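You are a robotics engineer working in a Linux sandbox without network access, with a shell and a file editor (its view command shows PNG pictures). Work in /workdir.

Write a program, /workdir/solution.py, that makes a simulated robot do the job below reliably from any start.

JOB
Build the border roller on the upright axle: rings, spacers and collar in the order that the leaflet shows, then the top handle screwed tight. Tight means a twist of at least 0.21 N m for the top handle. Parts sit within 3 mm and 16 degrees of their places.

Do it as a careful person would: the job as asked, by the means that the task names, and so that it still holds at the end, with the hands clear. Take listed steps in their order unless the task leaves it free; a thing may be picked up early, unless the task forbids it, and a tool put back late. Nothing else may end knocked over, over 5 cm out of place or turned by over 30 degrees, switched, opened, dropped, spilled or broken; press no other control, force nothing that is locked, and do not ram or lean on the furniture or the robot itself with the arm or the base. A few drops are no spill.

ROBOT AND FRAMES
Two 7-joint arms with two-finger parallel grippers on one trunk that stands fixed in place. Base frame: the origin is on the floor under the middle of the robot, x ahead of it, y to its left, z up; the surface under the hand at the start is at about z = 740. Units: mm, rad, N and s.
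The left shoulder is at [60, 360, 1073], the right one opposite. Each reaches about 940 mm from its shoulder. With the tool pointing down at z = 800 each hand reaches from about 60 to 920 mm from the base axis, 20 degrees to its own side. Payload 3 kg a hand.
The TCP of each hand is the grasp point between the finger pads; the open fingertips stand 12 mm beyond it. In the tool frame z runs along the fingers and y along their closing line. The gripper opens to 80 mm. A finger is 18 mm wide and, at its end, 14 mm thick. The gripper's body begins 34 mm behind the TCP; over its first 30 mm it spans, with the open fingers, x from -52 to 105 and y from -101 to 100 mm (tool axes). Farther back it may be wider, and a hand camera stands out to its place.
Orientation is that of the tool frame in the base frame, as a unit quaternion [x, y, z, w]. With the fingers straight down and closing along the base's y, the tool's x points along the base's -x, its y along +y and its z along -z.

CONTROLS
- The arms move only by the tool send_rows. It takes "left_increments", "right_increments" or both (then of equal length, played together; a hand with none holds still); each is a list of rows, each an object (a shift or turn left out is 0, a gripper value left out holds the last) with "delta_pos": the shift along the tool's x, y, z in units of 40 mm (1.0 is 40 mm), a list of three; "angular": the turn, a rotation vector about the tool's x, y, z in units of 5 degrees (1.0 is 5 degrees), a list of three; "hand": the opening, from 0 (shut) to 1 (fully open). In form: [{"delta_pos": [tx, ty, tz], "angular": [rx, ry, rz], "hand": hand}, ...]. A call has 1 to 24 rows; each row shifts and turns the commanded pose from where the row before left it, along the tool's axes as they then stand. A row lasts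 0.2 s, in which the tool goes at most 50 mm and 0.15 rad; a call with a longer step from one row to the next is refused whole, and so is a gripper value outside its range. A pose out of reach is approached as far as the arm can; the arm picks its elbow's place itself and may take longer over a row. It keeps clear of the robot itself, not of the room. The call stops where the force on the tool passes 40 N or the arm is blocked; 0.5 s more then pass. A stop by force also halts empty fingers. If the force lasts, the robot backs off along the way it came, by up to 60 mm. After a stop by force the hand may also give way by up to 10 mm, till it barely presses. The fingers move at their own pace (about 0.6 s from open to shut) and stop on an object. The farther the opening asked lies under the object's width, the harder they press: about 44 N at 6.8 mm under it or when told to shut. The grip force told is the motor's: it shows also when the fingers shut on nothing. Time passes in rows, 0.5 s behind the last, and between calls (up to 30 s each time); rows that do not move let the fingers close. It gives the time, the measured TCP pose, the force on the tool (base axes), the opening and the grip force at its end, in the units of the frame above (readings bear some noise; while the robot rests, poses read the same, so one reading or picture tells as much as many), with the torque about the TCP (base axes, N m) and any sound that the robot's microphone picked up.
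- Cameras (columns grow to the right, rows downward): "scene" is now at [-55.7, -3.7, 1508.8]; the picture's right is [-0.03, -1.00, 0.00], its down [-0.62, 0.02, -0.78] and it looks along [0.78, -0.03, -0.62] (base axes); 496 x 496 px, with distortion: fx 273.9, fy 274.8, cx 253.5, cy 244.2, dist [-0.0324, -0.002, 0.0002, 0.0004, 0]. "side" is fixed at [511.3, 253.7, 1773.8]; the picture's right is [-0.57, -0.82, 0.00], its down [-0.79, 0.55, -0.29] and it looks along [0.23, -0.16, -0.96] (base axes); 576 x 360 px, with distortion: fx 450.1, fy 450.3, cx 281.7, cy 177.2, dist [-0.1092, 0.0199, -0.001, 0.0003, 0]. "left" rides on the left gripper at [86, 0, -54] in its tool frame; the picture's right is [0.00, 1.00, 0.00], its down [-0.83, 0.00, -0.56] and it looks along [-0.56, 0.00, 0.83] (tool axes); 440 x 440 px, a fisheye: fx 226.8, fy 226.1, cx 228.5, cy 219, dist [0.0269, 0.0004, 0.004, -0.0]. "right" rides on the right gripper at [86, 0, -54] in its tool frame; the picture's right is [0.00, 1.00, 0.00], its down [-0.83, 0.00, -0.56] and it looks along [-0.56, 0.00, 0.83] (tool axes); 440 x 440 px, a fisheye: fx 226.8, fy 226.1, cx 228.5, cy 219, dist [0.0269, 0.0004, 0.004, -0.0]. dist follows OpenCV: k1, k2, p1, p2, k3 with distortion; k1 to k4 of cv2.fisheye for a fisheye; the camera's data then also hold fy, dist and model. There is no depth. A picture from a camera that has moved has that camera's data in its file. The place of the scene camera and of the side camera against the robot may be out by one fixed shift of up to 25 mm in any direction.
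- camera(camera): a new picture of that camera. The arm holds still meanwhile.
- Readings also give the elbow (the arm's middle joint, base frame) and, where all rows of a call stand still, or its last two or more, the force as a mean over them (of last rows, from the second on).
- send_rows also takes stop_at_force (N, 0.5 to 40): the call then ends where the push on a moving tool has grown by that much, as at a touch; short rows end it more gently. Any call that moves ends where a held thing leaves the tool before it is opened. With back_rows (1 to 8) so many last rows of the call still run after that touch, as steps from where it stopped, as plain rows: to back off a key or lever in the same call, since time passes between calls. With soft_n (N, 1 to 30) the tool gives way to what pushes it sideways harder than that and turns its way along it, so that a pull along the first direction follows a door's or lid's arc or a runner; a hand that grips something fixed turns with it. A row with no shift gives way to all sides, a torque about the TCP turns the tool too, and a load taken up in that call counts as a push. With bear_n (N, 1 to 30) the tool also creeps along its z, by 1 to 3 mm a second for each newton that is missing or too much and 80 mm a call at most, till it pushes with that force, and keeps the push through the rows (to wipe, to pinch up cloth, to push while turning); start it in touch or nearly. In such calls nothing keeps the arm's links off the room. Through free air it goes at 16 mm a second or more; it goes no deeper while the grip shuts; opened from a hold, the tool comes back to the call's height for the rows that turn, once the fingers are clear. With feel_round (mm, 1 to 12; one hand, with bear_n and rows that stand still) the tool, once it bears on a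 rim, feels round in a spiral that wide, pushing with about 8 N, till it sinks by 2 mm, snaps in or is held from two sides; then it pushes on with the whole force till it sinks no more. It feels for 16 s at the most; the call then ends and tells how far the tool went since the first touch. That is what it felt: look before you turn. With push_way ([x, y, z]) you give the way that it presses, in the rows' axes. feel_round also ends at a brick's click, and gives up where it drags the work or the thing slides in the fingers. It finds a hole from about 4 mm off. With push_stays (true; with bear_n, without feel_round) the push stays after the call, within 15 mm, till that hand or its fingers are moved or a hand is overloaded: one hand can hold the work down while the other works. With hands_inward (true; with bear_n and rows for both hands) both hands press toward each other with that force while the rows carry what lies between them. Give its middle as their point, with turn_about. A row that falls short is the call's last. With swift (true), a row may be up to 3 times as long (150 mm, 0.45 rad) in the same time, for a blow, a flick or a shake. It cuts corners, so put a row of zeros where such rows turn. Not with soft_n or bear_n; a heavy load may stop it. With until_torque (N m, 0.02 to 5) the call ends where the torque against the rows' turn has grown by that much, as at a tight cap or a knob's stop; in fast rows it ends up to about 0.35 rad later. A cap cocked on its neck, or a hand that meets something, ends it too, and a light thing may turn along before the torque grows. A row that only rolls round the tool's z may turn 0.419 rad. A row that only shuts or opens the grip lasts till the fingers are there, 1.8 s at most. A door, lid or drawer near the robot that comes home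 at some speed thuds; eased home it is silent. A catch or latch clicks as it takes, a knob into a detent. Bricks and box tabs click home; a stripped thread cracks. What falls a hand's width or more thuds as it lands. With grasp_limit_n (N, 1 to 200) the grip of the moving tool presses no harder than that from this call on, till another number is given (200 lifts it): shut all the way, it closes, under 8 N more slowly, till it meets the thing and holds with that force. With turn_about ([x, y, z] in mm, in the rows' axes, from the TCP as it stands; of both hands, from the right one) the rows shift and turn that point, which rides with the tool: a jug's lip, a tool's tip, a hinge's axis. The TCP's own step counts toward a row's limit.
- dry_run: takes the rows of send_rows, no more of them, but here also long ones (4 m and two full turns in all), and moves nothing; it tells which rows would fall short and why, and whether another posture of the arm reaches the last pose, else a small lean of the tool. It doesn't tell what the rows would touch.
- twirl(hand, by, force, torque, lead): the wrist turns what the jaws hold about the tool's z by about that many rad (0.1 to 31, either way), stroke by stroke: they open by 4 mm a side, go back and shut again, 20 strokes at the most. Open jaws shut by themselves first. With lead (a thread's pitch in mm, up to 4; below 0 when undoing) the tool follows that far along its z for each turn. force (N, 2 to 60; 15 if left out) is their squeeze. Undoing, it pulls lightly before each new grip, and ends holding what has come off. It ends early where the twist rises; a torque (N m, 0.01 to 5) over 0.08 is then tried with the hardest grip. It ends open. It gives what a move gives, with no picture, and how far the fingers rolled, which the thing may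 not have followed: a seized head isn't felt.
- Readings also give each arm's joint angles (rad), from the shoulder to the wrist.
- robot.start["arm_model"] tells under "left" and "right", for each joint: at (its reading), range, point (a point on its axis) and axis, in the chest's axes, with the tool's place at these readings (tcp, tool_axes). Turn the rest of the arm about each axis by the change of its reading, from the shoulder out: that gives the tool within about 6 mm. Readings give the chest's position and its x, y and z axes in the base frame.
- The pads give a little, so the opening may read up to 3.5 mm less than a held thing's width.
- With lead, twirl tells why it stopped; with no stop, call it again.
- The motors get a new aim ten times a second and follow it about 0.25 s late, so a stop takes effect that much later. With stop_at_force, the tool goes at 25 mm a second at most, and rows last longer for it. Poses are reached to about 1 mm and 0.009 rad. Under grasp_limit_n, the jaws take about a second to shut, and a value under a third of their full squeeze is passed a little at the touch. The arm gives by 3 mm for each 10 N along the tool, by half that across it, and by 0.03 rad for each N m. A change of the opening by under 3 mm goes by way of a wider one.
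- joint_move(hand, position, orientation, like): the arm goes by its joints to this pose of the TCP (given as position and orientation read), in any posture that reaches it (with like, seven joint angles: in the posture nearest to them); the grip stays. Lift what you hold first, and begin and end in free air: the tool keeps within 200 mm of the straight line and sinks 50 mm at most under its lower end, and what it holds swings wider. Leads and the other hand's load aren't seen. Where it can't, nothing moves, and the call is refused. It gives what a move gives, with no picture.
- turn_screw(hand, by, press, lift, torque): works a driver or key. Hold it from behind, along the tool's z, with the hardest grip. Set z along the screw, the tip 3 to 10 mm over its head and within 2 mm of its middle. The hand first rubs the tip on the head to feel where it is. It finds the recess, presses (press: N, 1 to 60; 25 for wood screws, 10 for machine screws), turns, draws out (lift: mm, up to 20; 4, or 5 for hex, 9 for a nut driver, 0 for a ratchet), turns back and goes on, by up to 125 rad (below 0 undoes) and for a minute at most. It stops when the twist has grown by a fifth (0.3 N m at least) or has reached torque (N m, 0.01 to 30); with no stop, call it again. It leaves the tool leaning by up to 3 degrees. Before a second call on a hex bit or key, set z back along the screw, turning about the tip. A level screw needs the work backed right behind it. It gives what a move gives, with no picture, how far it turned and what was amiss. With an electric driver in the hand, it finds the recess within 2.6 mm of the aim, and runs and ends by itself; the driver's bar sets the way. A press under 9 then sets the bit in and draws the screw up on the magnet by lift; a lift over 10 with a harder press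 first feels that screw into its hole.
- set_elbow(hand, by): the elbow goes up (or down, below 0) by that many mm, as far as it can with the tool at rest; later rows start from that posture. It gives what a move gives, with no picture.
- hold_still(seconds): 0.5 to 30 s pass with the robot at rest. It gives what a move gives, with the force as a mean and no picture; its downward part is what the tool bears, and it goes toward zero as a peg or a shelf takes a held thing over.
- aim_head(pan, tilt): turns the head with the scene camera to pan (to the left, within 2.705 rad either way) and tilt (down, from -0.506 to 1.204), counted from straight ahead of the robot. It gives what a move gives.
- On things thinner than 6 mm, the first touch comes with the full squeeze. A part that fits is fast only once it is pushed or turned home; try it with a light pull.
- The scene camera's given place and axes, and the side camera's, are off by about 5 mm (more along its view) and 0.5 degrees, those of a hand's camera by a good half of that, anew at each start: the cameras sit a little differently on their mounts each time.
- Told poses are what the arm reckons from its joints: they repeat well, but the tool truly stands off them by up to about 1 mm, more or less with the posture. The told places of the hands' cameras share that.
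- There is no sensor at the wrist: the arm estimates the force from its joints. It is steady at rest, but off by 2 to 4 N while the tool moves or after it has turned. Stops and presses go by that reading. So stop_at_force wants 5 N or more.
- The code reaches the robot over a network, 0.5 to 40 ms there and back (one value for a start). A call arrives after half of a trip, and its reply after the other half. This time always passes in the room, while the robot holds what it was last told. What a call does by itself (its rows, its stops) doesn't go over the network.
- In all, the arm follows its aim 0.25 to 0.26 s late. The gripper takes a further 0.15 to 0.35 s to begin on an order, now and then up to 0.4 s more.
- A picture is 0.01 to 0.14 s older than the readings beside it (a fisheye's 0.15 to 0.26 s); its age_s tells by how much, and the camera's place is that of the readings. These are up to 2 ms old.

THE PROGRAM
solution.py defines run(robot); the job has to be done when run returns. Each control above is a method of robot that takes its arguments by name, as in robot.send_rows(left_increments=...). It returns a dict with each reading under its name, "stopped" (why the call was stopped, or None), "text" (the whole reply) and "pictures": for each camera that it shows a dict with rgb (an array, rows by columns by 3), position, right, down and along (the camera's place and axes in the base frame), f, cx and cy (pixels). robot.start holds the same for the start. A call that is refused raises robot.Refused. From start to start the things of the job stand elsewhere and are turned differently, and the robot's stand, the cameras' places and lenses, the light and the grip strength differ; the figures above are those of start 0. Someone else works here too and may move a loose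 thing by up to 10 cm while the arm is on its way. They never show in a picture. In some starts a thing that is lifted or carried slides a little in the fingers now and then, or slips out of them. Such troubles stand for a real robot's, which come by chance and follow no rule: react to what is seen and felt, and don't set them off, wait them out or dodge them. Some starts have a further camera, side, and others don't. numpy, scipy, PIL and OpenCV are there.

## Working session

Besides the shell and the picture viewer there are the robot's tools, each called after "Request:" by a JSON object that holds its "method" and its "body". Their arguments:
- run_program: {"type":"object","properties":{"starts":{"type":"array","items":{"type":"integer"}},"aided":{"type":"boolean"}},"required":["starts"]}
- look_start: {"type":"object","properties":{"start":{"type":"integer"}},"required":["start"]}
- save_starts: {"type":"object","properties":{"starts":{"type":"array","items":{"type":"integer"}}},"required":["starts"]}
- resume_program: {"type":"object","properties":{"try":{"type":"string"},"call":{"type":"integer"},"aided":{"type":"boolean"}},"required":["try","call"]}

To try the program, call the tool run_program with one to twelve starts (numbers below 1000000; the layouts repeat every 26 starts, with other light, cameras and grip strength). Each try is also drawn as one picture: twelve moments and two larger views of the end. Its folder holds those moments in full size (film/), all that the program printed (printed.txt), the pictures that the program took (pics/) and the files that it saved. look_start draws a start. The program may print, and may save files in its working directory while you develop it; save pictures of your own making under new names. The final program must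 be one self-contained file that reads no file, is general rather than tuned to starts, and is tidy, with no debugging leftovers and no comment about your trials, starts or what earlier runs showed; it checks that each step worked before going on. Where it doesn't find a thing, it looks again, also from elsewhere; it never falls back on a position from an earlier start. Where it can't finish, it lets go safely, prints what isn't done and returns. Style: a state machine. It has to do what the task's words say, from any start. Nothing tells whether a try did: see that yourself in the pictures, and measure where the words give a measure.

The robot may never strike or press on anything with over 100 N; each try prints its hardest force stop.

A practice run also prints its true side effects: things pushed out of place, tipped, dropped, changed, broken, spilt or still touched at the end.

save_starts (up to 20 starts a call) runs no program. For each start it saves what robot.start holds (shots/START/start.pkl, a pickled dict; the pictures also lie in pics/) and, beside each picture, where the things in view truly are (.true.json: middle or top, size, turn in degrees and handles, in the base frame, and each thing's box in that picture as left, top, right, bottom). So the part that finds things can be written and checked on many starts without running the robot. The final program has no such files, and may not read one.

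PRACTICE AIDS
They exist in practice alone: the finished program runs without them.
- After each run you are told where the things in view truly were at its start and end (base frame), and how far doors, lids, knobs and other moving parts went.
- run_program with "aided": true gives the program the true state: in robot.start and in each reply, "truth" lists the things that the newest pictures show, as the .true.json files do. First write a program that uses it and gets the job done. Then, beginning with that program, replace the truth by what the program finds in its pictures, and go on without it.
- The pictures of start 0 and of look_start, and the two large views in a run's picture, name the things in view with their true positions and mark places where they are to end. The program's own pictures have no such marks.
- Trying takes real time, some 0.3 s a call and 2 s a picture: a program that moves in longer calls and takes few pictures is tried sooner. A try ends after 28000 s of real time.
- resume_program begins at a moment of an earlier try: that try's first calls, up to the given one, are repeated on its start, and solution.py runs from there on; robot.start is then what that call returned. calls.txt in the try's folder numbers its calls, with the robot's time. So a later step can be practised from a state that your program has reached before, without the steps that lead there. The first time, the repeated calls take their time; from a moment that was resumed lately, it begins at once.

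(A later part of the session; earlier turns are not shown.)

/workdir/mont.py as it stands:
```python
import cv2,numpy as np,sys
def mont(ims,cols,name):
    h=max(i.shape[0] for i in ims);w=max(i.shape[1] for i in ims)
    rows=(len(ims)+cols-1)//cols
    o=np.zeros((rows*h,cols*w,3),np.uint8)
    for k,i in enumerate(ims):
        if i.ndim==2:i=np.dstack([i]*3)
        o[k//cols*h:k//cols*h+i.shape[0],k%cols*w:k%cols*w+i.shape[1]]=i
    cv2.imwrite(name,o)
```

```bash
cd /workdir && cat src/g_table.py
```

```text
# ---------------------------------------------------------------- what lies where, and how to take it

class Part(namedtuple('Part', 'kind pose trust')):
    """A loose part, and how sure its sighting was."""

    @property
    def fallen(self):
        return np.hypot(*self.pose[4:]) > 14 * DEGREE

    @property
    def way(self):
        """The direction in which its axis tips."""
        return np.arctan2(-self.pose[4], self.pose[5])

    @property
    def middle(self):
        return self.point(self.kind.height / 2)

    def point(self, depth):
        """The point of its axis that lies so far behind its upper face."""
        return place(-depth * UP[None], self.pose[None])[0, 0]

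    def seen(self, view, reach):
        """The part as a view shows it within reach of where it was, with the fit for its trust."""
        if self.fallen:
            found = fit_fallen(view, self.kind, self.middle, reach, [(self.way, np.hypot(*self.pose[4:]), 0.0)])
        elif self.kind == HANDLE:
            found = fit_handle(view, self.pose, reach)
        else:
            found = fit_disc(view, self.kind, self.pose, reach)
        return Part(self.kind, *found)

    def posts(self):
        radius = self.kind.radius
        if not self.fallen:
            return [(*self.pose[:2], radius, self.pose[2])]
        middles = [self.point(depth) for depth in (12, 33, 54)] if self.kind == HANDLE else [self.middle]
        return [(x, y, radius + 2, z + radius) for x, y, z in middles]


def apart(a, b):
    return np.hypot(a[0] - b[0], a[1] - b[1])


class Table:
    """What the pictures have shown of the holder, the leaflet and the loose parts, and what is on the axle."""

    def __init__(self):
        self.holder, self.leaflet, self.parts, self.stack = None, None, [], []

    @property
    def stack_top(self):
        return FLANGE_Z + sum(kind.height for kind in self.stack)

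    def fixtures(self):
        """The holder and its axle as posts."""
        if self.holder is None:
            return []
        feet = np.array([[24, 24, 0], [24, -24, 0], [-24, 24, 0], [-24, -24, 0], [0, 47, 0], [0, -47, 0]])
        return ([(x, y, 17, TABLE_Z + 10) for x, y, _ in place(feet, self.holder[None])[0]]
                + [(*self.holder[:2], radius, top) for radius, top in
                   ((38, TABLE_Z + 8), (33, TABLE_Z + 52), (26, self.stack_top), (8, TIP_Z))])

    def obstacles(self, without=None):
        posts = [post for part in self.parts if part is not without for post in part.posts()]
        return Obstacles(self.fixtures() + posts, self.leaflet)

    def loose(self, kind):
        """The parts of a kind, the surest first."""
        return sorted((part for part in self.parts if part.kind == kind), key=lambda part: -part.trust)

    def part_at(self, point):
        return min((part for part in self.parts if apart(part.middle, point) < 22),
                   key=lambda part: apart(part.middle, point), default=None)

    def remove(self, gone):
        self.parts = [part for part in self.parts if part is not gone]

    def sightings(self, view, sought):
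        """The upright parts that a view shows, and fallen ones of the kind sought, without mere lookalikes."""
        def sight(point, posts, leaflet=None):
            """How much room the line of sight to a point has."""
            return Obstacles(posts, leaflet).gap(np.linspace(point[:3], view.eye, 60))

        def is_open(point):
            return on_table(point) and sight(point, self.fixtures() + handle_posts, self.leaflet) > 3

        upright = [Part(kind, pose, merit) for merit, kind, pose in spot_discs(view) + spot_handle(view)
                   if merit > 0.36 and on_table(pose) and sight(pose, self.fixtures(), self.leaflet) > 5]
        discs = [part for part in upright if part.kind != HANDLE]
        seen = [part for part in upright if part.kind == HANDLE
                and all(disc.trust < 0.52 or sight(disc.pose, part.posts()) > -6 for disc in discs)][:1]
        seen += [disc for disc in discs if all(sight(disc.pose, part.posts()) > 1 for part in seen)]
        if sought is None:
            return seen
        handle_posts = [post for part in seen + self.parts if part.kind == HANDLE != sought for post in part.posts()]
        for merit, kind, pose in spot_fallen(view, sought, is_open):
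            part = Part(kind, pose, merit)
            rivals = [other for other in seen if apart(other.middle, part.middle) < max(18, 0.6 * kind.height)]
            if merit > 0.32 and is_open(part.middle) and all(rival.trust < min(merit, 0.53) for rival in rivals):
                if not part.fallen:
                    part = part._replace(pose=pose_at(*pose[:3]))
                seen = [other for other in seen if not any(other is rival for rival in rivals)] + [part]
        return seen

    def in_plain_view(self, view, part):
        others = [post for post in self.obstacles(part).posts if post[3] > TABLE_Z + 30]
        rim = part.middle + circle(part.kind.radius + 5, 0, 8)[:, 0]
        return (apart(part.middle, view.eye) < 0.8 * (view.eye[2] - part.middle[2]) and view.shows(rim).all()
                and Obstacles(others, self.leaflet).gap(np.linspace(rim, view.eye, 40).reshape(-1, 3)) > 3)

    def note(self, view, sought=None):
        """Bring the list of loose parts up to date with a view."""
        seen = [part._replace(trust=part.trust - np.linalg.norm(part.pose[:3] - view.eye) / 2000)
                for part in self.sightings(view, sought)]
        for old in list(self.parts):
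            new = next((part for part in seen if apart(part.middle, old.middle) < 22), None)
            if new is None:
                if old.kind != HANDLE and (old.kind == sought or not old.fallen) and self.in_plain_view(view, old):
                    self.remove(old)
            elif new.trust > old.trust - 0.1 or self.in_plain_view(view, new) and new.kind == old.kind:
                self.remove(old)
            else:
                seen = [part for part in seen if part is not new]
        self.parts += seen


def jaw_opening(kind):
    return 2 * (HANDLE_FLAT + 2 if kind == HANDLE else kind.radius) + 14


def grasp_stance(part, heading, lean):
    """The stance nearest a heading that takes a part: across its axis, by its flats, or low on its rim."""
    lowest = TABLE_Z + 2.2 + 9 * abs(np.sin(lean)) + 12 * np.cos(lean)
    if part.fallen:
        x, y, z = part.point(20 if part.kind == HANDLE else part.kind.height / 2)
        return stance_at([x, y, max(z, lowest)], heading + wrap(part.way - heading, np.pi), lean)
    if part.kind == HANDLE:
        return stance_at(part.point(16), heading + wrap(part.pose[3] + SIXTH / 2 - heading, SIXTH), lean)
    ahead = 9 * np.cos(lean) - 12 * np.sin(lean) - 5 * np.cos(2 * lean)
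    return stance_at(part.point(part.kind.height) + ahead * heading_vector(heading) + (lowest - TABLE_Z) * UP, heading, lean)


def grasp_cost(table, part, side, stance):
    """How awkward a grasp is; infinite where the arm can't take it or would touch something else."""
    fingers, hand = table.obstacles(part).room(side, stance, jaw_opening(part.kind))
    if fingers < 1.5 or hand < 3:
        return np.inf
    return posture(side, stance)[0] + 3 * np.exp((2 - fingers) / 4) + 3 * np.exp((4 - hand) / 6)


def cheapest(options, cost):
    """Of options (least cost, extra cost, side, stance), the best as (cost, side, stance), or None."""
    best = (np.inf, None, None)
    for least, extra, side, stance in sorted(options, key=lambda option: option[0]):
        if least >= best[0]:
            break
        best = min(best, (cost(side, stance) + extra, side, stance), key=lambda plan: plan[0])
    return best if best[0] < np.inf else None


def plan_grasp(table, part):
    """The best grasp of a part as (cost, side, stance), or None."""
    def bother(stance):
        """More lean lets a disc down the axle farther; a lying handle needs a lean that can stand it up."""
        lean = stance[4] / DEGREE
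        if part.fallen and part.kind == HANDLE:
            upright = Hold(HANDLE, part.pose, stance).lean / DEGREE
            return min(max(-42 - upright, upright - 72, 0) / 3, 8)
        if part.fallen or part.kind == HANDLE:
            return ((lean - 20) / 15) ** 2
        return ((lean - 30) / 15) ** 2 + max(0.0, falls[stance[4]] - 65) / 6

    leans = np.arange(-25 if part.fallen else 10, 51 if part.fallen else 46, 5) * DEGREE
    twists = np.arange(-60, 330, 180 if part.fallen else 60 if part.kind == HANDLE else 6) * DEGREE
    falls, options = {}, []
    for lean in leans:
        stance = grasp_stance(part, 0.0, lean)
        falls[lean] = lowest_over_axle(lean, part.pose[0] - stance[0]) - stance[2] + TABLE_Z - table.stack_top
        for side, twist in itertools.product(SHOULDER, twists):
            stance = grasp_stance(part, bearing(side, part.pose) + MIRROR[side] * twist, lean)
            extra = bother(stance) + 2 * (twist > 2) + max(0.0, -MIRROR[side] * stance[1] - 60) / 40
            options.append((posture(side, stance)[0] + extra, extra, side, stance))
    return cheapest(options, lambda side, stance: grasp_cost(table, part, side, stance))


def plan_drag(table, part):
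    """How shut fingertips can pull a part to a freer place, as (cost, side, stance where they press, pull), or None."""
    obstacles, options = table.obstacles(part), []
    top = np.array([*part.middle[:2], max(post[3] for post in part.posts())])

    def freedom(pull):
        way = np.array([*top[:2], TABLE_Z]) + np.linspace(0.2, 1, 5)[:, None] * pull
        reach = min(apart(way[-1], shoulder) for shoulder in SHOULDER.values())
        return sum(min(obstacles.gap(point[None]), 70) for point in way) - 8 * max(abs(reach - 740) - 70, 0)

    def cost(side, stance):
        stances = [(raised(stance, 70), jaw_opening(part.kind))] + [(stance + k * pull, 0) for k in (0, 0.5, 1)]
        fingers, hand = np.min([obstacles.room(side, *each) for each in stances], 0)
        return posture(side, stance)[0] + 3 * np.exp((4 - min(fingers, hand)) / 6) if min(fingers, hand) > 3 else np.inf

    pull = np.append(max((55 * heading_vector(k * np.pi / 12) for k in range(24)), key=freedom), [0, 0])
    for side, twist, lean, inset in itertools.product(SHOULDER, np.arange(-60, 200, 15) * DEGREE,
                                                      np.arange(15, 61, 10) * DEGREE, (0, 1 - part.fallen)):
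        heading = bearing(side, top) + MIRROR[side] * twist
        press = top - inset * (part.kind.radius - 6) * heading_vector(heading)
        stance = stance_at(press - tool_axes(heading, lean) @ [-9, 0, 12], heading, lean)
        extra = 2 * inset + 2 * (twist > 2)
        options.append((max(posture(side, stance)[0], posture(side, stance + pull)[0]) + extra, extra, side, stance))
    plan = cheapest(options, cost)
    return plan and (*plan, pull)


def plan_set_down(table, side, hold, start):
    """A stance that sets a held part on a free spot: upright if it can, else so that it can be next time."""
    obstacles, options = table.obstacles(), []
    spots = [np.array([x, MIRROR[side] * y, TABLE_Z]) for x in range(660, 861, 40) for y in range(100, 381, 40)]
    spots = sorted(spots, key=lambda spot: apart(spot, start) - 6 * min(obstacles.gap(spot[None]), 80))[:12]
    for lean, twist in itertools.product(np.arange(-45, 76, 5) * DEGREE, np.arange(0, 211, 30) * DEGREE):
        tilt = lean - hold.lean
        if hold.kind != HANDLE:
            extra = (wrap(tilt, np.pi) / 0.4) ** 2
        elif abs(tilt) < 12 * DEGREE:
            extra = (tilt / 0.15) ** 2
        else:
            extra = 15 + ((abs(tilt) - np.pi / 2) / 0.15) ** 2 + 10 * (1 - np.sign(tilt) * np.cos(twist))
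        for rank, spot in enumerate(spots if extra < 22 else []):
            heading = bearing(side, spot) + MIRROR[side] * twist
            depth = -np.vstack([hold.rims(), finger_skin(0)]) @ tool_axes(heading, lean)[2]
            stance = stance_at(spot + depth.max() * UP, heading, lean)
            cost = extra + rank / 6 + 2 * (twist > 2)
            options.append((posture(side, stance)[0] + cost, cost, side, stance))

    def cost(side, stance):
        fingers, hand = obstacles.room(side, stance, jaw_opening(hold.kind))
        load = obstacles.gap(stance[:3] + hold.rims() @ tool_axes(*stance[3:]).T)
        return posture(side, stance)[0] if min(fingers, load) > 12 and hand > 4 else np.inf

    return cheapest(options, cost)


class Hold:
    """How a part sits in a hand: its foot in the tool frame, the lean that sets it upright, and its twist."""

    def __init__(self, kind, pose, stance):
        axes = tool_axes(*stance[3:])
        self.kind, self.twist = kind, pose[3] - stance[3]
        self.foot = (place(-kind.height * UP[None], pose[None])[0, 0] - stance[:3]) @ axes
        self.lean = stance[4] - pose[4:] @ axes[:2, 1]

    def foot_at(self, stance):
        return stance[:3] + tool_axes(*stance[3:]) @ self.foot

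    def pose_at(self, stance):
        tilt = (stance[4] - self.lean) * tool_axes(*stance[3:])[:, 1]
        top = self.foot_at(stance) + Rotation.from_rotvec(tilt).apply(self.kind.height * UP)
        return np.array([*top, stance[3] + self.twist, *tilt[:2]])

    def stance_for(self, foot, heading):
        return stance_at(foot - tool_axes(heading, self.lean) @ self.foot, heading, self.lean)

    def rims(self):
        """Points round both ends, in the tool frame."""
        rims = np.vstack([circle(self.kind.radius, z, 24)[:, 0] for z in (0, self.kind.height)])
        return self.foot + rims @ tool_axes(0, self.lean)

    def seen(self, view, stance):
        """The hold as a view shows it, and how well that fits."""
        pose, fit = fit_held(view, self.kind, self.pose_at(stance), tool_axes(*stance[3:])[:, 1])
        if self.kind != HANDLE:
            pose[3] = bore_yaw(view, pose)
        hold = Hold(self.kind, pose, stance)
        hold.twist = self.twist + wrap(hold.twist - self.twist, SIXTH)
        if abs(hold.lean - self.lean) < 4 * DEGREE:
            hold.lean = self.lean
        return hold, fit
```

```bash
cd /workdir && cat src/h_job.py
```

```text
# ---------------------------------------------------------------- the job

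# Stances of the left hand that look over its half of the table; the right hand's are their mirror images.
LOOKOUTS = np.array([(720, 300, 1030, 0, 34), (830, 280, 1020, 0, 45), (740, 110, 1030, -20, 34),
                     (670, 170, 1030, -15, 12), (820, 110, 1030, -18, 45), (690, 420, 1030, 5, 15),
                     (850, 420, 1020, 5, 45), (740, 560, 1030, 20, 30)]) * [1, 1, 1, DEGREE, DEGREE]
PARKING = np.array([740, 400, 1020, 0, 20 * DEGREE])
# The handle sinks by SOCKET before its thread takes; from there it is about 25 strokes of a sixth turn home.
SOCKET, FEWEST_STROKES, MOST_STROKES = 9.0, 16, 42
SCREWING_LEAN, SCREWING_GRIP = 20 * DEGREE, 32


def for_side(arm, stance):
    return stance * [1, arm.mirror, 1, arm.mirror, 1]


class Job:
    """The state machine: each state is a method that returns the next one, or None at the end."""

    def __init__(self, robot):
        self.arms = {side: Arm(robot, side) for side in SHOULDER}
        self.arm, self.table = None, Table()
        self.order = self.target = self.grasp = self.pull = self.hold = self.tip = self.heading = None
        self.last_seen, self.lookouts_left, self.misses, self.strokes = None, [], 0, 0
        self.visits, self.trouble = Counter(), None

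    def run(self):
        state = self.survey
        while state is not None:
            try:
                state = state()
            except self.arms['left'].robot.Refused as refusal:
                state = None if state == self.give_up else self.fail(f'the robot refused a call ({refusal})')

    # ---- helpers

    @property
    def kind(self):
        """The kind of part that goes on next."""
        return (self.order + [HANDLE])[len(self.table.stack)]

    def fail(self, trouble):
        self.trouble = trouble
        return self.give_up

    def again(self, step, limit):
        """Count a try of a step for the present part, and tell whether it is still within the limit."""
        self.visits[step, len(self.table.stack)] += 1
        return self.visits[step, len(self.table.stack)] <= limit

    def use(self, side):
        """Work with one arm, the other out of its way."""
        if self.arm is not None and self.arm.side != side:
            self.go(for_side(self.arm, PARKING))
        self.arm = self.arms[side]

    def go(self, stance, opening=None):
        return self.arm.travel(stance, self.table.obstacles(), opening=opening)

    def look_from(self, side, stance):
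        self.use(side)
        self.go(stance, 80)
        return self.arm.look()

    def lookouts(self, first, last):
        return [(side, for_side(arm, stance)) for side, arm in self.arms.items() for stance in LOOKOUTS[first:last]]

    def holding(self):
        across = 2 * (HANDLE_FLAT if self.kind == HANDLE else self.kind.radius)
        return -4 < self.arm.width - across < (4.5 if self.kind == HANDLE else 1.5)

    def facing_axle(self):
        return bearing(self.arm.side, self.tip) + self.arm.mirror * 10 * DEGREE

    # ---- finding things

    def survey(self):
        """Find the leaflet, the holder and the loose parts, from more places if need be."""
        table, views = self.table, []
        for first, last in ((0, 3), (3, 5), (5, 7)):
            views += [self.look_from(side, stance) for side, stance in self.lookouts(first, last)]
            (leaflet, leaflet_fit), (holder, holder_fit) = find_leaflet(views), find_holder(views)
            if leaflet_fit > 0.4 and holder_fit > 0.4:
                table.leaflet, table.holder, table.parts = leaflet, holder, []
                self.tip = pose_at(*holder[:2], TIP_Z, holder[3] + np.pi / 2)
                for view in views:
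                    table.note(view)
                if all(len(table.loose(kind)) >= kind.count for kind in (*DISCS, HANDLE)):
                    break
        if table.holder is None:
            return self.fail('the leaflet or the holder was not found')
        return self.read

    def read(self):
        """Read the order of the parts off the leaflet's drawing, from close by."""
        leaflet, obstacles = self.table.leaflet, self.table.obstacles()
        drawing = place(on_sheet(DRAWING_AXIS, 0.0)[None], leaflet[None])[0, 0]
        for distance, lean, side in itertools.product((190, 240, 290, 150), (55, 45), SHOULDER):
            point = drawing - distance * heading_vector(leaflet[3]) + 290 * UP
            stance = stance_at(point, leaflet[3], lean * DEGREE)
            if (posture(side, stance)[0] < 3 and min(obstacles.room(side, stance, 80)) > 20
                    and apart(point, SHOULDER[side]) > 600 and MIRROR[side] * point[1] > -40):
                self.order = read_order(self.look_from(side, stance), leaflet)
                if self.order:
                    return self.choose
        for side, stance in self.lookouts(0, 7):
            self.order = read_order(self.look_from(side, stance), leaflet)
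            if self.order:
                return self.choose
        return self.fail('the leaflet could not be read')

    def search(self):
        """Look for the next part from one more place, the places near where it was last seen first."""
        if not self.lookouts_left:
            if not self.again('search', 3):
                return self.fail(f'no {self.kind.name} was found where a hand can take it')
            near = self.tip if self.last_seen is None else self.last_seen
            self.lookouts_left = sorted(self.lookouts(0, None), key=lambda lookout: (
                MIRROR[lookout[0]] * near[1] < 0, apart(lookout[1], near)))
        self.table.note(self.look_from(*self.lookouts_left.pop(0)), self.kind)
        return self.choose

    # ---- taking a part

    def choose(self):
        """Choose the next part and a grasp; of two alike, first the one that is harder to take."""
        table, parts = self.table, self.table.loose(self.kind)
        wanted = (self.order + [HANDLE])[len(table.stack):].count(self.kind)
        grasps = [(plan, part) for part in parts if (plan := plan_grasp(table, part))]
        if not grasps or self.misses >= 2:
            drags = [(plan, part) for part in parts if (plan := plan_drag(table, part))]
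            if drags and self.again('drag', 12):
                (_, side, self.grasp, self.pull), self.target = drags[0]
                self.use(side)
                return self.drag
        if not grasps:
            return self.search
        if not self.again('grasp', 20):
            return self.fail(f'the {self.kind.name} could not be taken')
        (_, side, self.grasp), self.target = max(grasps[:wanted], key=lambda option: option[0][0])
        self.use(side)
        return self.hover

    def look_closely(self, however_it_lies):
        """Look at the target and its neighbours from just above; the part as it shows there, or None."""
        arm, over = self.arm, raised(self.grasp, 70)
        if apart(arm.stance, over) < 30 and np.abs(arm.stance - over)[3:].max() < 0.3 and arm.stance[2] < over[2] + 30:
            arm.move(over, opening=jaw_opening(self.kind))
        else:
            self.go(over, jaw_opening(self.kind))
        self.last_seen = self.target.middle
        self.table.remove(self.target)
        self.table.note(arm.look(), self.kind if however_it_lies else None)
        part = self.table.part_at(self.target.middle)
        return part if part and part.kind == self.kind and part.fallen == self.target.fallen else None

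    def hover(self):
        """Make sure from close by that the part lies as thought, and that the grasp has room."""
        self.target = self.look_closely(not self.again('glance', 1) or self.target.fallen)
        if self.target is None:
            return self.choose
        planned, self.grasp = self.grasp, grasp_stance(self.target, *self.grasp[3:])
        if apart(self.grasp, planned) > 12 or abs(self.grasp[3] - planned[3]) > 0.6:
            return self.choose
        return self.pick if grasp_cost(self.table, self.target, self.arm.side, self.grasp) < np.inf else self.choose

    def drag(self):
        """Pull a part that can't be taken where it lies to a freer place, under the tips of the shut fingers."""
        arm, part = self.arm, self.look_closely(True)
        if part is None or apart(part.middle, self.target.middle) > 3:
            return self.choose
        arm.grip(0)
        arm.move(raised(self.grasp, 25), 20.0)
        arm.feel(raised(self.grasp, -6), 2.0, 5.0)
        arm.move(arm.stance + self.pull, 5.0, touching=True, bear_n=7, push_way=(-UP @ arm.axes).tolist())
        arm.adopt(arm.stance[3])
        arm.rise_to(self.grasp[2] + 70)
        self.table.remove(part)
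        return self.recover

    def pick(self):
        """Go down round the part, making sure on the way that it still lies there, and grip it."""
        arm, part = self.arm, self.target
        arm.move(raised(self.grasp, 45))
        for height, step, leeway in ((22, 4.0, 4.0), (0, 3.0, 2.5)):
            arm.feel(raised(self.grasp, height), step)
            if arm.actual()[2] > self.grasp[2] + height + 2.5:
                return self.back_off
            if height or not part.fallen:
                view, expected = arm.look(), part
                part = part.seen(view, 6.0)
                if part.trust < 0.36 - 0.1 * part.fallen or apart(part.middle, expected.middle) > leeway + 2 * part.fallen:
                    return self.back_off
                self.grasp = grasp_stance(part, *self.grasp[3:])
        if self.kind != HANDLE:
            part.pose[3] = bore_yaw(view, part.pose)
        arm.grip(0)
        if not self.holding():
            arm.grip(jaw_opening(self.kind))
            return self.back_off
        self.hold = Hold(self.kind, part.pose, arm.actual())
        self.hold.foot[1] = 0.0
        self.table.remove(self.target)
        return self.set_down if self.target.fallen else self.carry

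    def back_off(self):
        """The part wasn't as it had looked: go back up and look again."""
        self.misses += 1
        self.arm.rise_to(self.grasp[2] + 70)
        self.look_closely(True)
        return self.choose

    def put_on_table(self):
        arm, hold = self.arm, self.hold
        plan = plan_set_down(self.table, arm.side, hold, arm.stance)
        stance = self.grasp if plan is None else plan[2]
        arm.travel(raised(stance, 25), self.table.obstacles(), TABLE_Z + 110, hold.rims())
        if self.holding():
            arm.feel(raised(stance, -6), 2.0, 5.0)
            arm.grip(jaw_opening(self.kind))
            arm.rise_to(stance[2] + 70)

    def set_down(self):
        """Put a part that had fallen over or is badly held upright on the table, to take it anew."""
        self.put_on_table()
        return self.recover

    def recover(self):
        """The part has left the fingers: look for it on the axle and on the table."""
        self.hold, self.last_seen, self.lookouts_left, self.misses = None, self.arm.stance, [], 0
        self.arm.grip(jaw_opening(self.kind), grasp_limit_n=200)
        if self.kind != HANDLE and apart(self.arm.stance, self.tip) < 30:
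            self.arm.rise_to(TIP_Z + 25)
            if self.height_on_axle()[1] > 0.5:
                return self.inspect
        above = raised(self.arm.stance, TIP_Z + 70 - self.arm.stance[2])
        self.table.note(self.look_from(self.arm.side, above), self.kind)
        return self.choose

    # ---- putting a disc on the axle

    def aiming_stance(self, further=0.0):
        """Where the camera looks down on the tip past the held part, the part's flats set to the shaft's."""
        hold, facing = self.hold, self.facing_axle()
        if self.kind == HANDLE:
            self.heading = facing + SIXTH / 2
        else:
            self.heading = facing + wrap(self.tip[3] - hold.twist - facing, SIXTH)
        back = max(86 * np.cos(hold.lean) - 54 * np.sin(hold.lean), self.kind.radius + 14) + further
        return hold.stance_for(self.tip[:3] + 13 * UP - back * heading_vector(self.heading), self.heading)

    def carry(self):
        """Carry the part low over the table, and up beside the axle."""
        floor = self.hold.stance_for((TABLE_Z + 55) * UP, 0.0)[2]
        self.arm.travel(self.aiming_stance(), self.table.obstacles(), floor, self.hold.rims())
        return self.aim if self.holding() else self.recover

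    def aim(self):
        """See in one picture how the part sits in the fingers and where the tip is."""
        if not self.again('aim', 9):
            return self.fail(f'the {self.kind.name} would not go on the axle')
        for further in (0, 8, 16, 4):
            stance = self.aiming_stance(further)
            if np.abs((stance - self.arm.stance) * [1, 1, 1, 30, 60]).max() > 3:
                self.arm.rise_to(stance[2])
                self.arm.move(stance, 15.0)
            view = self.arm.look()
            if not self.holding():
                return self.recover
            (hold, fit), (tip, tip_fit) = self.hold.seen(view, self.arm.actual()), fit_tip(view, self.tip)
            if fit > 0.27:
                swung, self.hold = hold.lean != self.hold.lean, hold
                if not 5 * DEGREE < hold.lean < 52 * DEGREE:
                    break
                if tip_fit > 0.5 and not swung:
                    self.tip = tip
                    self.aiming_stance()
                    return self.seat if self.kind == HANDLE else self.thread
        return self.set_down

    def thread(self):
        """Lower the disc over the tip and down the shaft as far as the hand can go, and let it go there."""
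        arm, hold = self.arm, self.hold
        over = hold.stance_for(self.tip[:3] + 13 * UP, self.heading)
        arm.move(over, 12.0)
        ahead = (self.tip[:3] - over[:3]) @ heading_vector(self.heading)
        lowest = max(hold.foot_at(over)[2] - over[2] + lowest_over_axle(hold.lean, ahead), self.table.stack_top - 2)
        for turn in np.array([0, 7, -7, 14, -14, 21, -21, 28]) * DEGREE:
            if turn:
                arm.move(hold.stance_for(np.array([*self.tip[:2], HEX_END_Z + 4]), self.heading + turn), 4.0,
                         until_torque=0.4)
            arm.feel(hold.stance_for(np.array([*self.tip[:2], lowest]), self.heading + turn))
            foot = hold.foot_at(arm.actual())[2]
            if not self.holding():
                return self.recover
            if foot > TIP_Z - 9:
                break
            if foot < max(HEX_END_Z - 7, self.table.stack_top + 3):
                arm.grip(jaw_opening(self.kind))
                self.hold = None
                arm.rise_to(TIP_Z + 20)
                return self.inspect
        arm.feel(raised(arm.stance, over[2] - arm.stance[2]), force=10)
        return self.aim

    def height_on_axle(self):
        """How far above its place the next disc shows on the axle, seen aslant, and how well it fits."""
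        facing, seat = self.facing_axle(), self.table.stack_top + self.kind.height
        self.arm.move(stance_at(self.tip[:3] + 5 * UP - 120 * heading_vector(facing), facing, 45 * DEGREE))
        height, fit = fit_threaded(self.arm.look(), self.kind, self.tip, seat - 5)
        return height - seat, fit

    def inspect(self):
        """Make sure that the disc has slid all the way down, and push it down if it hasn't."""
        arm, (excess, fit) = self.arm, self.height_on_axle()
        if excess < 5 or fit < 0.3:
            self.table.stack.append(self.kind)
            self.last_seen, self.lookouts_left, self.misses = None, [], 0
            return self.choose
        if not self.again('push', 3):
            return self.fail(f'the {self.kind.name} sticks on the axle')
        over = stance_at(self.tip[:3] + 30 * UP - 2 * heading_vector(self.facing_axle()), self.facing_axle(), 45 * DEGREE)
        arm.rise_to(over[2])
        arm.move(over, opening=19)
        lowest = max(lowest_over_axle(over[4], 2.0), self.table.stack_top + self.kind.height + 13)
        arm.feel(raised(over, lowest - over[2]), force=12)
        arm.rise_to(TIP_Z + 20)
        return self.inspect

    # ---- the handle

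    def seat(self):
        """Lower the handle until the tip has sunk into it."""
        arm, over = self.arm, self.hold.stance_for(self.tip[:3] + 13 * UP, self.heading)
        arm.move(over, 12.0)
        arm.feel(raised(over, -28), 1.5, 5.0)
        view = arm.look()
        if not self.holding():
            return self.recover
        hold, fit = self.hold.seen(view, arm.actual())
        foot = (hold if fit > 0.27 else self.hold).foot_at(arm.actual())
        if abs(foot[2] - (TIP_Z - SOCKET)) < 4.5:
            return self.screw
        arm.rise_to(over[2])
        return self.aim

    def stroke(self, start, way):
        """From a stance, turn the handle by a sixth about the axle; tell whether it followed the fingers."""
        arm, flats = self.arm, 2 * HANDLE_FLAT
        for share in (1 / 3, 2 / 3, 1):
            arm.move(start + way * share * np.array([0, 0, 1.5, SIXTH, 0]), touching=True, until_torque=0.6)
            if arm.width > flats + 0.8:
                return False
        return True

    def regrip(self, stance):
        self.arm.grip(38)
        self.arm.move(stance)
        self.arm.grip(0, grasp_limit_n=SCREWING_GRIP)

    def screw(self):
        """Turn the handle home. The grip is set so that its corners part the fingers once it is tight."""
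        arm, self.hold = self.arm, None
        self.grasp = stance_at([*self.tip[:2], arm.stance[2]], self.heading, SCREWING_LEAN)
        self.stroke(arm.stance, -1)
        for self.strokes in range(1, MOST_STROKES):
            self.regrip(self.grasp)
            if not self.holding():
                return self.recover
            if not self.stroke(self.grasp, -1):
                return self.finish if self.strokes >= FEWEST_STROKES else self.unscrew
        return self.unscrew

    def unscrew(self):
        """Take off a handle that jams before it is home or never gets tight, to set it on anew."""
        arm, start = self.arm, self.grasp - [0, 0, 0, SIXTH, 0]
        if not self.again('unscrew', 2):
            return self.fail('the handle could not be screwed home')
        arm.grip(0, grasp_limit_n=200)
        arm.move(self.grasp, touching=True)
        for _ in range(self.strokes + 2):
            self.regrip(start)
            self.stroke(start, 1)
        arm.grip(0, grasp_limit_n=200)
        hold = Hold(HANDLE, pose_at(*self.tip[:2], TIP_Z - SOCKET + HANDLE.height, self.heading + SIXTH / 2), arm.actual())
        if not arm.feel(raised(arm.stance, 25), 2.0, 10.0):
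            return self.fail('the handle sticks on the axle')
        self.hold = hold
        return self.aim

    # ---- the end

    def finish(self):
        self.arm.grip(50, grasp_limit_n=200)
        self.arm.rise_to(TIP_Z + 100)
        self.table.stack.append(HANDLE)
        self.arm.move(raised(for_side(self.arm, PARKING), 30))
        print('Done: the roller is built and its handle is tight.')

    def give_up(self):
        """Let go safely, clear the hands away and tell what is left."""
        if self.hold is not None and self.holding():
            self.put_on_table()
        if self.arm is not None:
            self.arm.grip(max(self.arm.width, 50), grasp_limit_n=200)
            self.go(for_side(self.arm, PARKING))
        left = [kind.name for kind in (self.order or list(DISCS))[len(self.table.stack):] + [HANDLE]]
        print(f'Not done, as {self.trouble}. Still to fit: {", ".join(left)}.')


def run(robot):
    Job(robot).run()
```

```bash
cd /workdir && cat devtail.py e7.py mock.py dev.py
```

```text
import pickle, traceback, time as _time
np.set_printoptions(precision=1, suppress=True, linewidth=220)
_OUT = open('out.txt', 'w')
_LOG, _JOB, _SUM = [], [], []
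def note(*a):
    print(*a, file=_OUT, flush=True)
def _truth(r):
    t = r.get('truth') or []
    j = _JOB[0] if _JOB else None
    if not t or j is None or j.arm is None: return ''
    near = [o for o in t if apart(o['centre'], j.arm.stance) < 70 and 'axle' not in o['name'] and 'leaf' not in o['name']]
    near = sorted(near, key=lambda o: np.linalg.norm(o['centre'] - j.arm.stance[:3]))[:1]
    return [(o['name'][:9], o['centre'], o['yaw'], o['tilt']) for o in near]
class _Spy:
    def __init__(s, robot):
        s.robot, s.start, s.last, s.n, s.Refused = robot, robot.start, robot.start, 0, robot.Refused
    def __getattr__(s, name):
        def call(**k):
            r = getattr(s.robot, name)(**k); s.n += 1
            if name == 'camera':
                j = _JOB[0]
                _LOG.append((s.n, k['camera'], r['pictures'][k['camera']], {a: b for a, b in s.last.items() if a not in ('pictures', 'text', 'truth')}, r.get('truth'),
                             (_JOB[1], len(j.table.stack), j.tip, j.hold and dict(vars(j.hold), kind=j.hold.kind.name), j.target and (j.target.kind.name, j.target.pose))))
                note(f'#{s.n} picture {len(_LOG)-1}', k['camera'], _truth(r))
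            elif 'time_s' in r:
                s.last = r
                for side in SHOULDER:
                    if side + '_increments' in k or k.get('hand') == side:
                        R = Rotation.from_quat(r[side + '_orientation']).as_matrix()
                        note(f"#{s.n} t{r['time_s']} {side[0]} n{len(k.get(side+'_increments', []))}", np.array(r[side + '_position']), 'h%.0f l%.0f' % (np.degrees(np.arctan2(R[0, 1], -R[1, 1])), np.degrees(np.arctan2(R[2, 0], -R[2, 2]))),
                             'F', r[side + '_force'], 'Tz', r[side + '_wrist_torque'][2], 'w', r[side + '_gripper_width'], (r['stopped'] or '')[:70], r.get('heard') or '', _truth(r) if _JOB[1] == 'screw' else '')
                if r.get('heard'): _SUM.append('HEARD(%s)' % str(r['heard'])[:30])
            return r
        return call
def _fmt(v):
    if isinstance(v, Part): return 'part %s %s %.2f' % (v.middle, v.pose[3:] / DEGREE, v.trust)
    if isinstance(v, tuple): return ' '.join(_fmt(x) for x in v)
    if isinstance(v, Hold): return 'hold(foot %s lean %.1f twist %.1f)' % (v.foot, v.lean / DEGREE, v.twist / DEGREE % 60)
    if isinstance(v, np.ndarray) and v.shape == (6,): return '%s %s' % (v[:3], v[3:] / DEGREE)
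    if isinstance(v, float): return '%.2f' % v
    if isinstance(v, list): return ''.join(k.name[0] for k in v)
    return str(v)
def _trace(f):
    def g(*a, **k):
        r = f(*a, **k); note('   ', f.__name__, _fmt(r)); return r
    return g
for _n in ('find_leaflet', 'find_holder', 'read_order', 'fit_held', 'fit_tip', 'fit_threaded'):
    globals()[_n] = _trace(globals()[_n])
Hold.seen = _trace(Hold.seen); Part.seen = _trace(Part.seen)
def _state(name):
    f = getattr(Job, name)
    def g(self):
        _JOB[:] = self, name
        note('==', name, len(self.table.stack), self.order and len(self.table.stack) < 11 and self.kind.name)
        r = f(self)
        if name in ('survey', 'hover', 'search', 'recover', 'drag', 'back_off'): note('    parts', [(p.kind.name[:3], *np.round(p.middle[:2]).astype(int).tolist(), round(float(p.trust), 2), *(['tilt%d' % (np.hypot(*p.pose[4:]) / DEGREE)] * int(p.fallen))) for p in self.table.parts])
        usual = dict(survey='read', read='choose', choose='hover', hover='pick', pick='carry', carry='aim', aim='thread seat', thread='inspect', inspect='choose', seat='screw', screw='finish', finish='None')
        nxt = getattr(r, 'state_name', 'None')
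        if nxt not in usual.get(name, ''): _SUM.append(f'{len(self.table.stack)}:{name}>{nxt}')
        return r
    g.state_name = name
    setattr(Job, name, g)
for _n in [n for n, f in vars(Job).items() if callable(f) and n in 'survey read search choose hover pick set_down recover carry aim thread inspect seat screw finish give_up drag back_off unscrew'.split()]:
    _state(_n)
_run = run
def run(robot):
    try:
        _run(_Spy(robot))
    finally:
        pickle.dump(_LOG, open('log.pkl', 'wb'))
        note('cpu', _time.process_time()); print('ODD', ' '.join(k + ('x%d' % n if n > 1 else '') for k, n in Counter(s for s in _SUM if not s.endswith(('search>choose', 'recover>choose', 'set_down>recover', 'back_off>choose', 'choose>drag'))).items()))


_follow, _survey, _stroke, _fail = Arm.follow, Job.survey, Job.stroke, Job.fail
_E = dict(done=set())
def _tumble(J):
    T, rng, seen = J.table, _E['rng'], []
    for part in sorted(T.parts, key=lambda p: (p.kind == HANDLE, p.pose[1] < 0)):
        kind = part.kind; options = []
        if kind != HANDLE and (rng.random() < 0.5 or kind in seen): continue
        for side in SHOULDER:
            for tw in np.arange(-60, 330, 10) * DEGREE:
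                st = grasp_stance(part, bearing(side, part.pose) + MIRROR[side] * tw, (45 if kind == HANDLE else -25) * DEGREE)
                options.append((posture(side, st)[0], 0, side, st))
        plan = cheapest([o for o in options if MIRROR[o[2]] * o[3][1] > -60], lambda side, st: grasp_cost(T, part, side, st))
        if plan is None or plan[0] > 8: continue
        side, st = plan[1:]; lean = (-20 if kind == HANDLE else 62) * DEGREE; ob = T.obstacles(part)
        for k in range(1500):
            spot = np.array([rng.uniform(640, 880), MIRROR[side] * rng.uniform(60, 380), max(760, 741 + kind.radius) + 15 * (kind == HANDLE)])
            s2 = stance_at(spot, bearing(side, spot) + MIRROR[side] * rng.uniform(-0.5, 3.3), lean)
            if ob.gap(spot[None] - [0, 0, 20]) > 60 and posture(side, s2)[0] < 3 and min(ob.room(side, s2, 70)) > 1: break
        else: continue
        seen.append(kind); J.use(side); arm = J.arm
        J.go(raised(st, 60), jaw_opening(kind)); part2 = part.seen(arm.look(), 8); st = grasp_stance(part2, *st[3:])
        arm.feel(st); arm.grip(0); hold = Hold(kind, part2.pose, arm.actual()); T.remove(part)
        arm.travel(raised(s2, 20), ob, 860, hold.rims()); arm.feel(s2, 2.0, 5.0); arm.grip(jaw_opening(kind)); arm.rise_to(850)
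        T.note(arm.look(), kind); note('PUT', kind.name, s2[:3], s2[3] / DEGREE); _SUM.append('PUT(%s)' % kind.name[:3])
def survey(self):
    r = _survey(self); seed = int(abs(self.arms['left'].robot.start['left_position'][0]) * 10)
    _E.update(rng=np.random.default_rng(seed), mode='edge' if seed % 3 == 0 else 'drop'); _SUM.append(_E['mode'])
    if _E['mode'] == 'edge': _tumble(self)
    return r
survey.state_name = 'survey'; Job.survey = survey
def follow(self, stances, *a, **k):
    if _JOB and _JOB[1] == 'carry' and _E['mode'] == 'drop' and len(stances) > 8:
        n = (len(_JOB[0].table.stack), len(_JOB[0].order))
        if n not in _E['done']:
            _E['done'].add(n); i = _E['rng'].integers(3, len(stances) - 1)
            if not _follow(self, stances[:i]): return False
            _follow(self, stances[i:i + 4], self.width + 12); note('DROP', _JOB[0].kind.name, self.stance[:3]); return False
    return _follow(self, stances, *a, **k)
Arm.follow = follow
def stroke(self, start, way):
    if _E['mode'] == 'edge' and self.strokes == 5 and way < 0 and 'jam' not in _E['done']:
        _E['done'].add('jam'); self.arm.move(start - [0, 0, 0.5, 0.35, 0], touching=True); return False
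    return _stroke(self, start, way)
Job.stroke = stroke
_seat = Job.seat
def seat(self):
    if len(self.order) < 10: self.put_on_table(); return None
    return _seat(self)
seat.state_name = 'seat'; Job.seat = seat
def fail(self, trouble):
    _SUM.append('FAIL(%s)' % trouble); note('FAIL', trouble)
    if self.order and self.kind != HANDLE and not (self.hold and self.holding()):
        self.order.pop(len(self.table.stack)); self.visits.clear(); self.lookouts_left = []; return self.choose
    return _fail(self, trouble)
Job.fail = fail
"""Kinematic stand-in with truth-based perception: catches logic errors and shows the paths. usage: mock.py START [trouble..]"""
import sys,json,pickle,glob,os,time
import numpy as np
from scipy.spatial.transform import Rotation as Ro
os.makedirs('/tmp/mock',exist_ok=True); os.chdir('/tmp/mock')
G={}
for f in sorted(glob.glob('/workdir/src/*.py')): exec(compile(open(f).read(),f,'exec'),G)
globals().update({k:v for k,v in G.items() if not k.startswith('__') and k!='run'})
NAMES={'line':BLACK,'wave':BLUE,'dot p':RED,'diamond':GREEN,'bar p':YELLOW,'short sp':SHORT,'long sp':LONG,'collar':COLLAR,'top handle':HANDLE}
ORDER=[BLACK,SHORT,BLUE,LONG,RED,LONG,GREEN,SHORT,YELLOW,COLLAR]
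class Bot:
    class Refused(Exception): pass
    def __init__(s,n,trouble):
        s.start=pickle.load(open(f'/workdir/shots/{n}/start.pkl','rb')); s.r={k:v for k,v in s.start.items() if k!='pictures'}
        T={}
        for f in glob.glob(f'/workdir/shots/{n}/pics/*.true.json'):
            j=json.load(open(f)); j=j if isinstance(j,list) else j.get('things',j)
            for t in j: T[t['name'],tuple(t['centre'])]=t
        s.parts=[]; s.leaf=pose_at(1000,100,740)
        for t in T.values():
            k=[v for a,v in NAMES.items() if a in t['name']]
            if 'leaf' in t['name']: y=np.radians(t['yaw']+90); s.leaf=pose_at(*(np.array([*t['centre'][:2],740])-96*heading_vector(y)),y)
            elif k: s.parts.append([k[0],pose_at(*t['centre'][:2],740+k[0].height,np.radians(t['yaw']))])
        s.cmd={k:[np.array(s.r[k+'_position']),Ro.from_quat(s.r[k+'_orientation']).as_matrix()] for k in SHOULDER}
        s.held=None; s.top=816; s.turned=0; s.trouble=trouble; s.calls=0; s.worst=99; s.bad=0; s.lifted=0
    def send_rows(s,**k):
        side='left' if 'left_increments' in k else 'right'; rows=k[side+'_increments']; assert 1<=len(rows)<=24; p,R=s.cmd[side]; s.r=dict(s.r,stopped=None); s.calls+=1
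        for row in rows:
            d=np.array(row.get('delta_pos',[0,0,0]))*40; a=np.radians(np.array(row.get('angular',[0,0,0]))*5)
            assert np.linalg.norm(d)<=50 and np.linalg.norm(a)<=0.15,(d,a)
            p0,R0=p,R; p=p+R@d; R=R@Ro.from_rotvec(a).as_matrix(); s.r['time_s']=round(s.r['time_s']+max(.2,np.linalg.norm(d)/25*('stop_at_force' in k)),1)
            dh=wrap(np.arctan2(R[0,1],-R[1,1])-np.arctan2(R0[0,1],-R0[1,1]))
            if s.held:
                q=s.held[1]; q[:3]=p+R@s.off; q[3]+=dh; foot=q[2]-s.held[0].height
                stop=(938 if s.held[0]==HANDLE else s.top) if apart(q,(777,10))<3 else 947 if apart(q,(777,10))<20 else 740
                if foot<stop-.01 and 'stop_at_force' in k: p=p+(stop-foot)*UP; q[2]+=stop-foot; s.r['stopped']='force'; break
                if s.held[0]==HANDLE and foot<940 and stop==938:
                    s.turned-=dh
                    if s.turned>24.3*SIXTH: s.r[side+'_gripper_width']=26
                if 'slip' in s.trouble and foot>900: s.trouble.remove('slip'); q[:3]=[700,-150,740+s.held[0].height]; s.held=None; s.r[side+'_gripper_width']=0; s.r['stopped']='left'; break
            if 'hand' in row:
                w=row['hand']*80; assert 0<=w<=80
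                if w<1:
                    c=[x for x in s.parts if np.linalg.norm(x[1][:3]-p)<26 and (x[1][2]<830 or x[0]==HANDLE)]
                    if c: s.held=c[0]; s.off=R.T@(c[0][1][:3]-p); w=23.7 if c[0][0]==HANDLE else 2*c[0][0].radius-1
                elif s.held:
                    q=s.held[1]
                    if apart(q,(777,10))<4 and s.held[0]!=HANDLE: s.drop=max(getattr(s,'drop',0),q[2]-s.held[0].height-s.top); s.top+=s.held[0].height; q[2]=s.top
                    s.held=None
                s.r[side+'_gripper_width']=w
            if 'move' in s.trouble and not s.held:
                c=[x for x in s.parts if np.linalg.norm(x[1][:3]-p)<35]
                if c: s.trouble.remove('move'); c[0][1][:2]+=[-30,40]
            J=G['_JOB'][0]; A=J.arms[side]; st=stance_at(p,A.stance[3]+wrap(np.arctan2(R[0,1],-R[1,1])-A.stance[3]),np.arctan2(R[2,0],-R[2,2]))
            if G['_JOB'][1] in('carry','hover','read','search','finish','inspect','aim'):
                ob=Obstacles(J.table.fixtures()+[(*x[1][:2],x[0].radius,x[1][2]) for x in s.parts if x is not s.held and apart(x[1],(777,10))>5],s.leaf)
                m=min(ob.room(side,st,s.r[side+'_gripper_width']))
                if m<s.worst and p[2]>775: s.worst=m; s.where=(G['_JOB'][1],st[:3].round())
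                if len(rows)<12 and posture(side,st)[0]==np.inf: s.bad+=1
        s.cmd[side]=[p,R]; s.r[side+'_position']=p.round(1).tolist(); s.r[side+'_orientation']=Ro.from_matrix(R).as_quat().tolist(); s.r['time_s']+=.5
        return s.r
    def hold_still(s,seconds): s.r=dict(s.r,time_s=s.r['time_s']+seconds); s.calls+=1; return s.r
    def camera(s,camera):
        p,R=s.cmd[camera]; P=dict(s.start['pictures'][camera]); P.update(position=p+R@[86,0,-54],right=R@[0,1,0],down=R@[-.829,0,-.559],along=R@[-.559,0,.829]); s.calls+=1
        return dict(pictures={camera:P})
def patch(B):
    def vis(v,x): return v.shows(x[1][:3]) and apart(x[1],v.eye)<1.2*(v.eye[2]-x[1][2]) and x[1][2]<830 and x is not B.held
    def near(v,k,pose,*a):
        x=min(B.parts,key=lambda x:np.linalg.norm(x[1][:3]-pose[:3])); return (x[1].copy(),.7) if apart(x[1],pose)<8 else (pose,.1)
    G.update(camera_shift=lambda *a:(np.zeros(3),.9),find_leaflet=lambda V:(B.leaf,.7),find_holder=lambda V:(pose_at(777,10,740),.6),read_order=lambda *a:list(ORDER),
      spot_discs=lambda v:[(.7,x[0],x[1].copy()) for x in B.parts if x[0]!=HANDLE and vis(v,x)],spot_handle=lambda v:[(.5,x[0],x[1].copy()) for x in B.parts if x[0]==HANDLE and vis(v,x)],
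      fit_disc=near,fit_handle=lambda v,p,r:near(v,0,p),fit_held=near,bore_yaw=lambda v,p:p[3],fit_tip=lambda v,t:(t,.8),fit_threaded=lambda v,k,t,low:(B.top,.7),spot_fallen=lambda *a:[])
B=Bot(int(sys.argv[1]),sys.argv[2:]); patch(B)
exec(compile(open('/workdir/devtail.py').read(),'devtail','exec'),G)
G['_LOG']=type('L',(list,),{'append':lambda s,x:None})(); G['pickle']=type('P',(),{'dump':staticmethod(lambda *a:None)})
G['run'](B); print(sys.argv[1],len(B.parts),'parts; time',round(B.r['time_s']),'calls',B.calls,'worst',round(B.worst),B.where,'infeasible rows',B.bad,'drop',round(B.drop))
import pickle,glob,time,sys
import numpy as np
np.set_printoptions(precision=2,suppress=True,linewidth=200)
for f in sorted(glob.glob('/workdir/src/[a-g]_*.py')): exec(compile(open(f).read(),f,'exec'))
from mont import mont
NAMES={'line':BLACK,'wave':BLUE,'dot p':RED,'diamond':GREEN,'bar p':YELLOW,'short sp':SHORT,'long sp':LONG,'collar':COLLAR,'top handle':HANDLE}
def kind_of(t):
    for k,v in NAMES.items():
        if k in t['name'] and 'leaf' not in t['name']: return v
def hand_of(side,reading):
    return np.array(reading[side+'_position']),Rotation.from_quat(reading[side+'_orientation']).as_matrix(),reading[side+'_gripper_width']
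_SH={}
def shift_of(run,side):
    if (run,side) not in _SH:
        L=[l for l in load(run) if l[1]==side][:4]
        _SH[run,side]=np.median([camera_shift(View(l[2],np.zeros(3),*hand_of(side,l[3])),*hand_of(side,l[3]))[0] for l in L],0)
    return _SH[run,side]
def view_of(run,l):
    return View(l[2],shift_of(run,l[1]),*hand_of(l[1],l[3]))
def true_pose(t):
    k=kind_of(t); z=t['centre'][2]+k.height/2
    if abs(t['foot_top_z'][0]-740)<1.1: z=740+k.height
    return pose_at(t['centre'][0],t['centre'][1],z,np.radians(t['yaw']))
RUNS=['008_start1','009_start0','009_start24','009_start4','010_start2','010_start9']
import functools
@functools.lru_cache(3)
def load(run): return pickle.load(open(f'/workdir/runs/{run}/log.pkl','rb'))
def draw(view,outline,pose,half=40,zoom=4,im=None):
    c=view.project(pose[:3]); M=np.array([[zoom,0,(half-c[0])*zoom],[0,zoom,(half-c[1])*zoom]])
    im=cv2.warpAffine(view.picture['rgb'][...,::-1].copy(),M,(2*half*zoom,2*half*zoom),flags=cv2.INTER_CUBIC)
    for p in view.project(place(outline.mean(1),pose[None])[0]):
        q=M@[*p,1]; cv2.circle(im,(int(round(q[0]*4)),int(round(q[1]*4))),4,(255,255,0),-1,cv2.LINE_AA,2)
    return im
SURV=[f'013_start{k}' for k in (3,5,6,7,8,10,11,12)]
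def true_fits(v,truth,maxtan=1.2):
    out=[]
    for t in truth:
        k=kind_of(t)
        if k in (None,HANDLE) or t['centre'][2]>760 or t['tilt']>3: continue
        p=true_pose(t); d=p[:3]-v.eye
        if np.hypot(*d[:2])>maxtan*-d[2] or not v.shows(place(circle(k.radius,0,12)[:,0],p[None])).all(): continue
        q,s=fit_disc(v,k,p,8)
        out.append(dict(kind=k,true=p,fit=q,score=s,px=v.project(q[:3]),dist=np.linalg.norm(d)))
    return out
def hold_of(l):
    h=Hold.__new__(Hold); h.__dict__.update(l[5][3]); h.kind=[k for k in (*DISCS,HANDLE) if k.name==h.kind][0]; return h
def stance_of(l):
    p,R,w=hand_of(l[1],l[3]); return stance_at(p,np.arctan2(R[0,1],-R[1,1]),np.arctan2(R[2,0],-R[2,2]))
```

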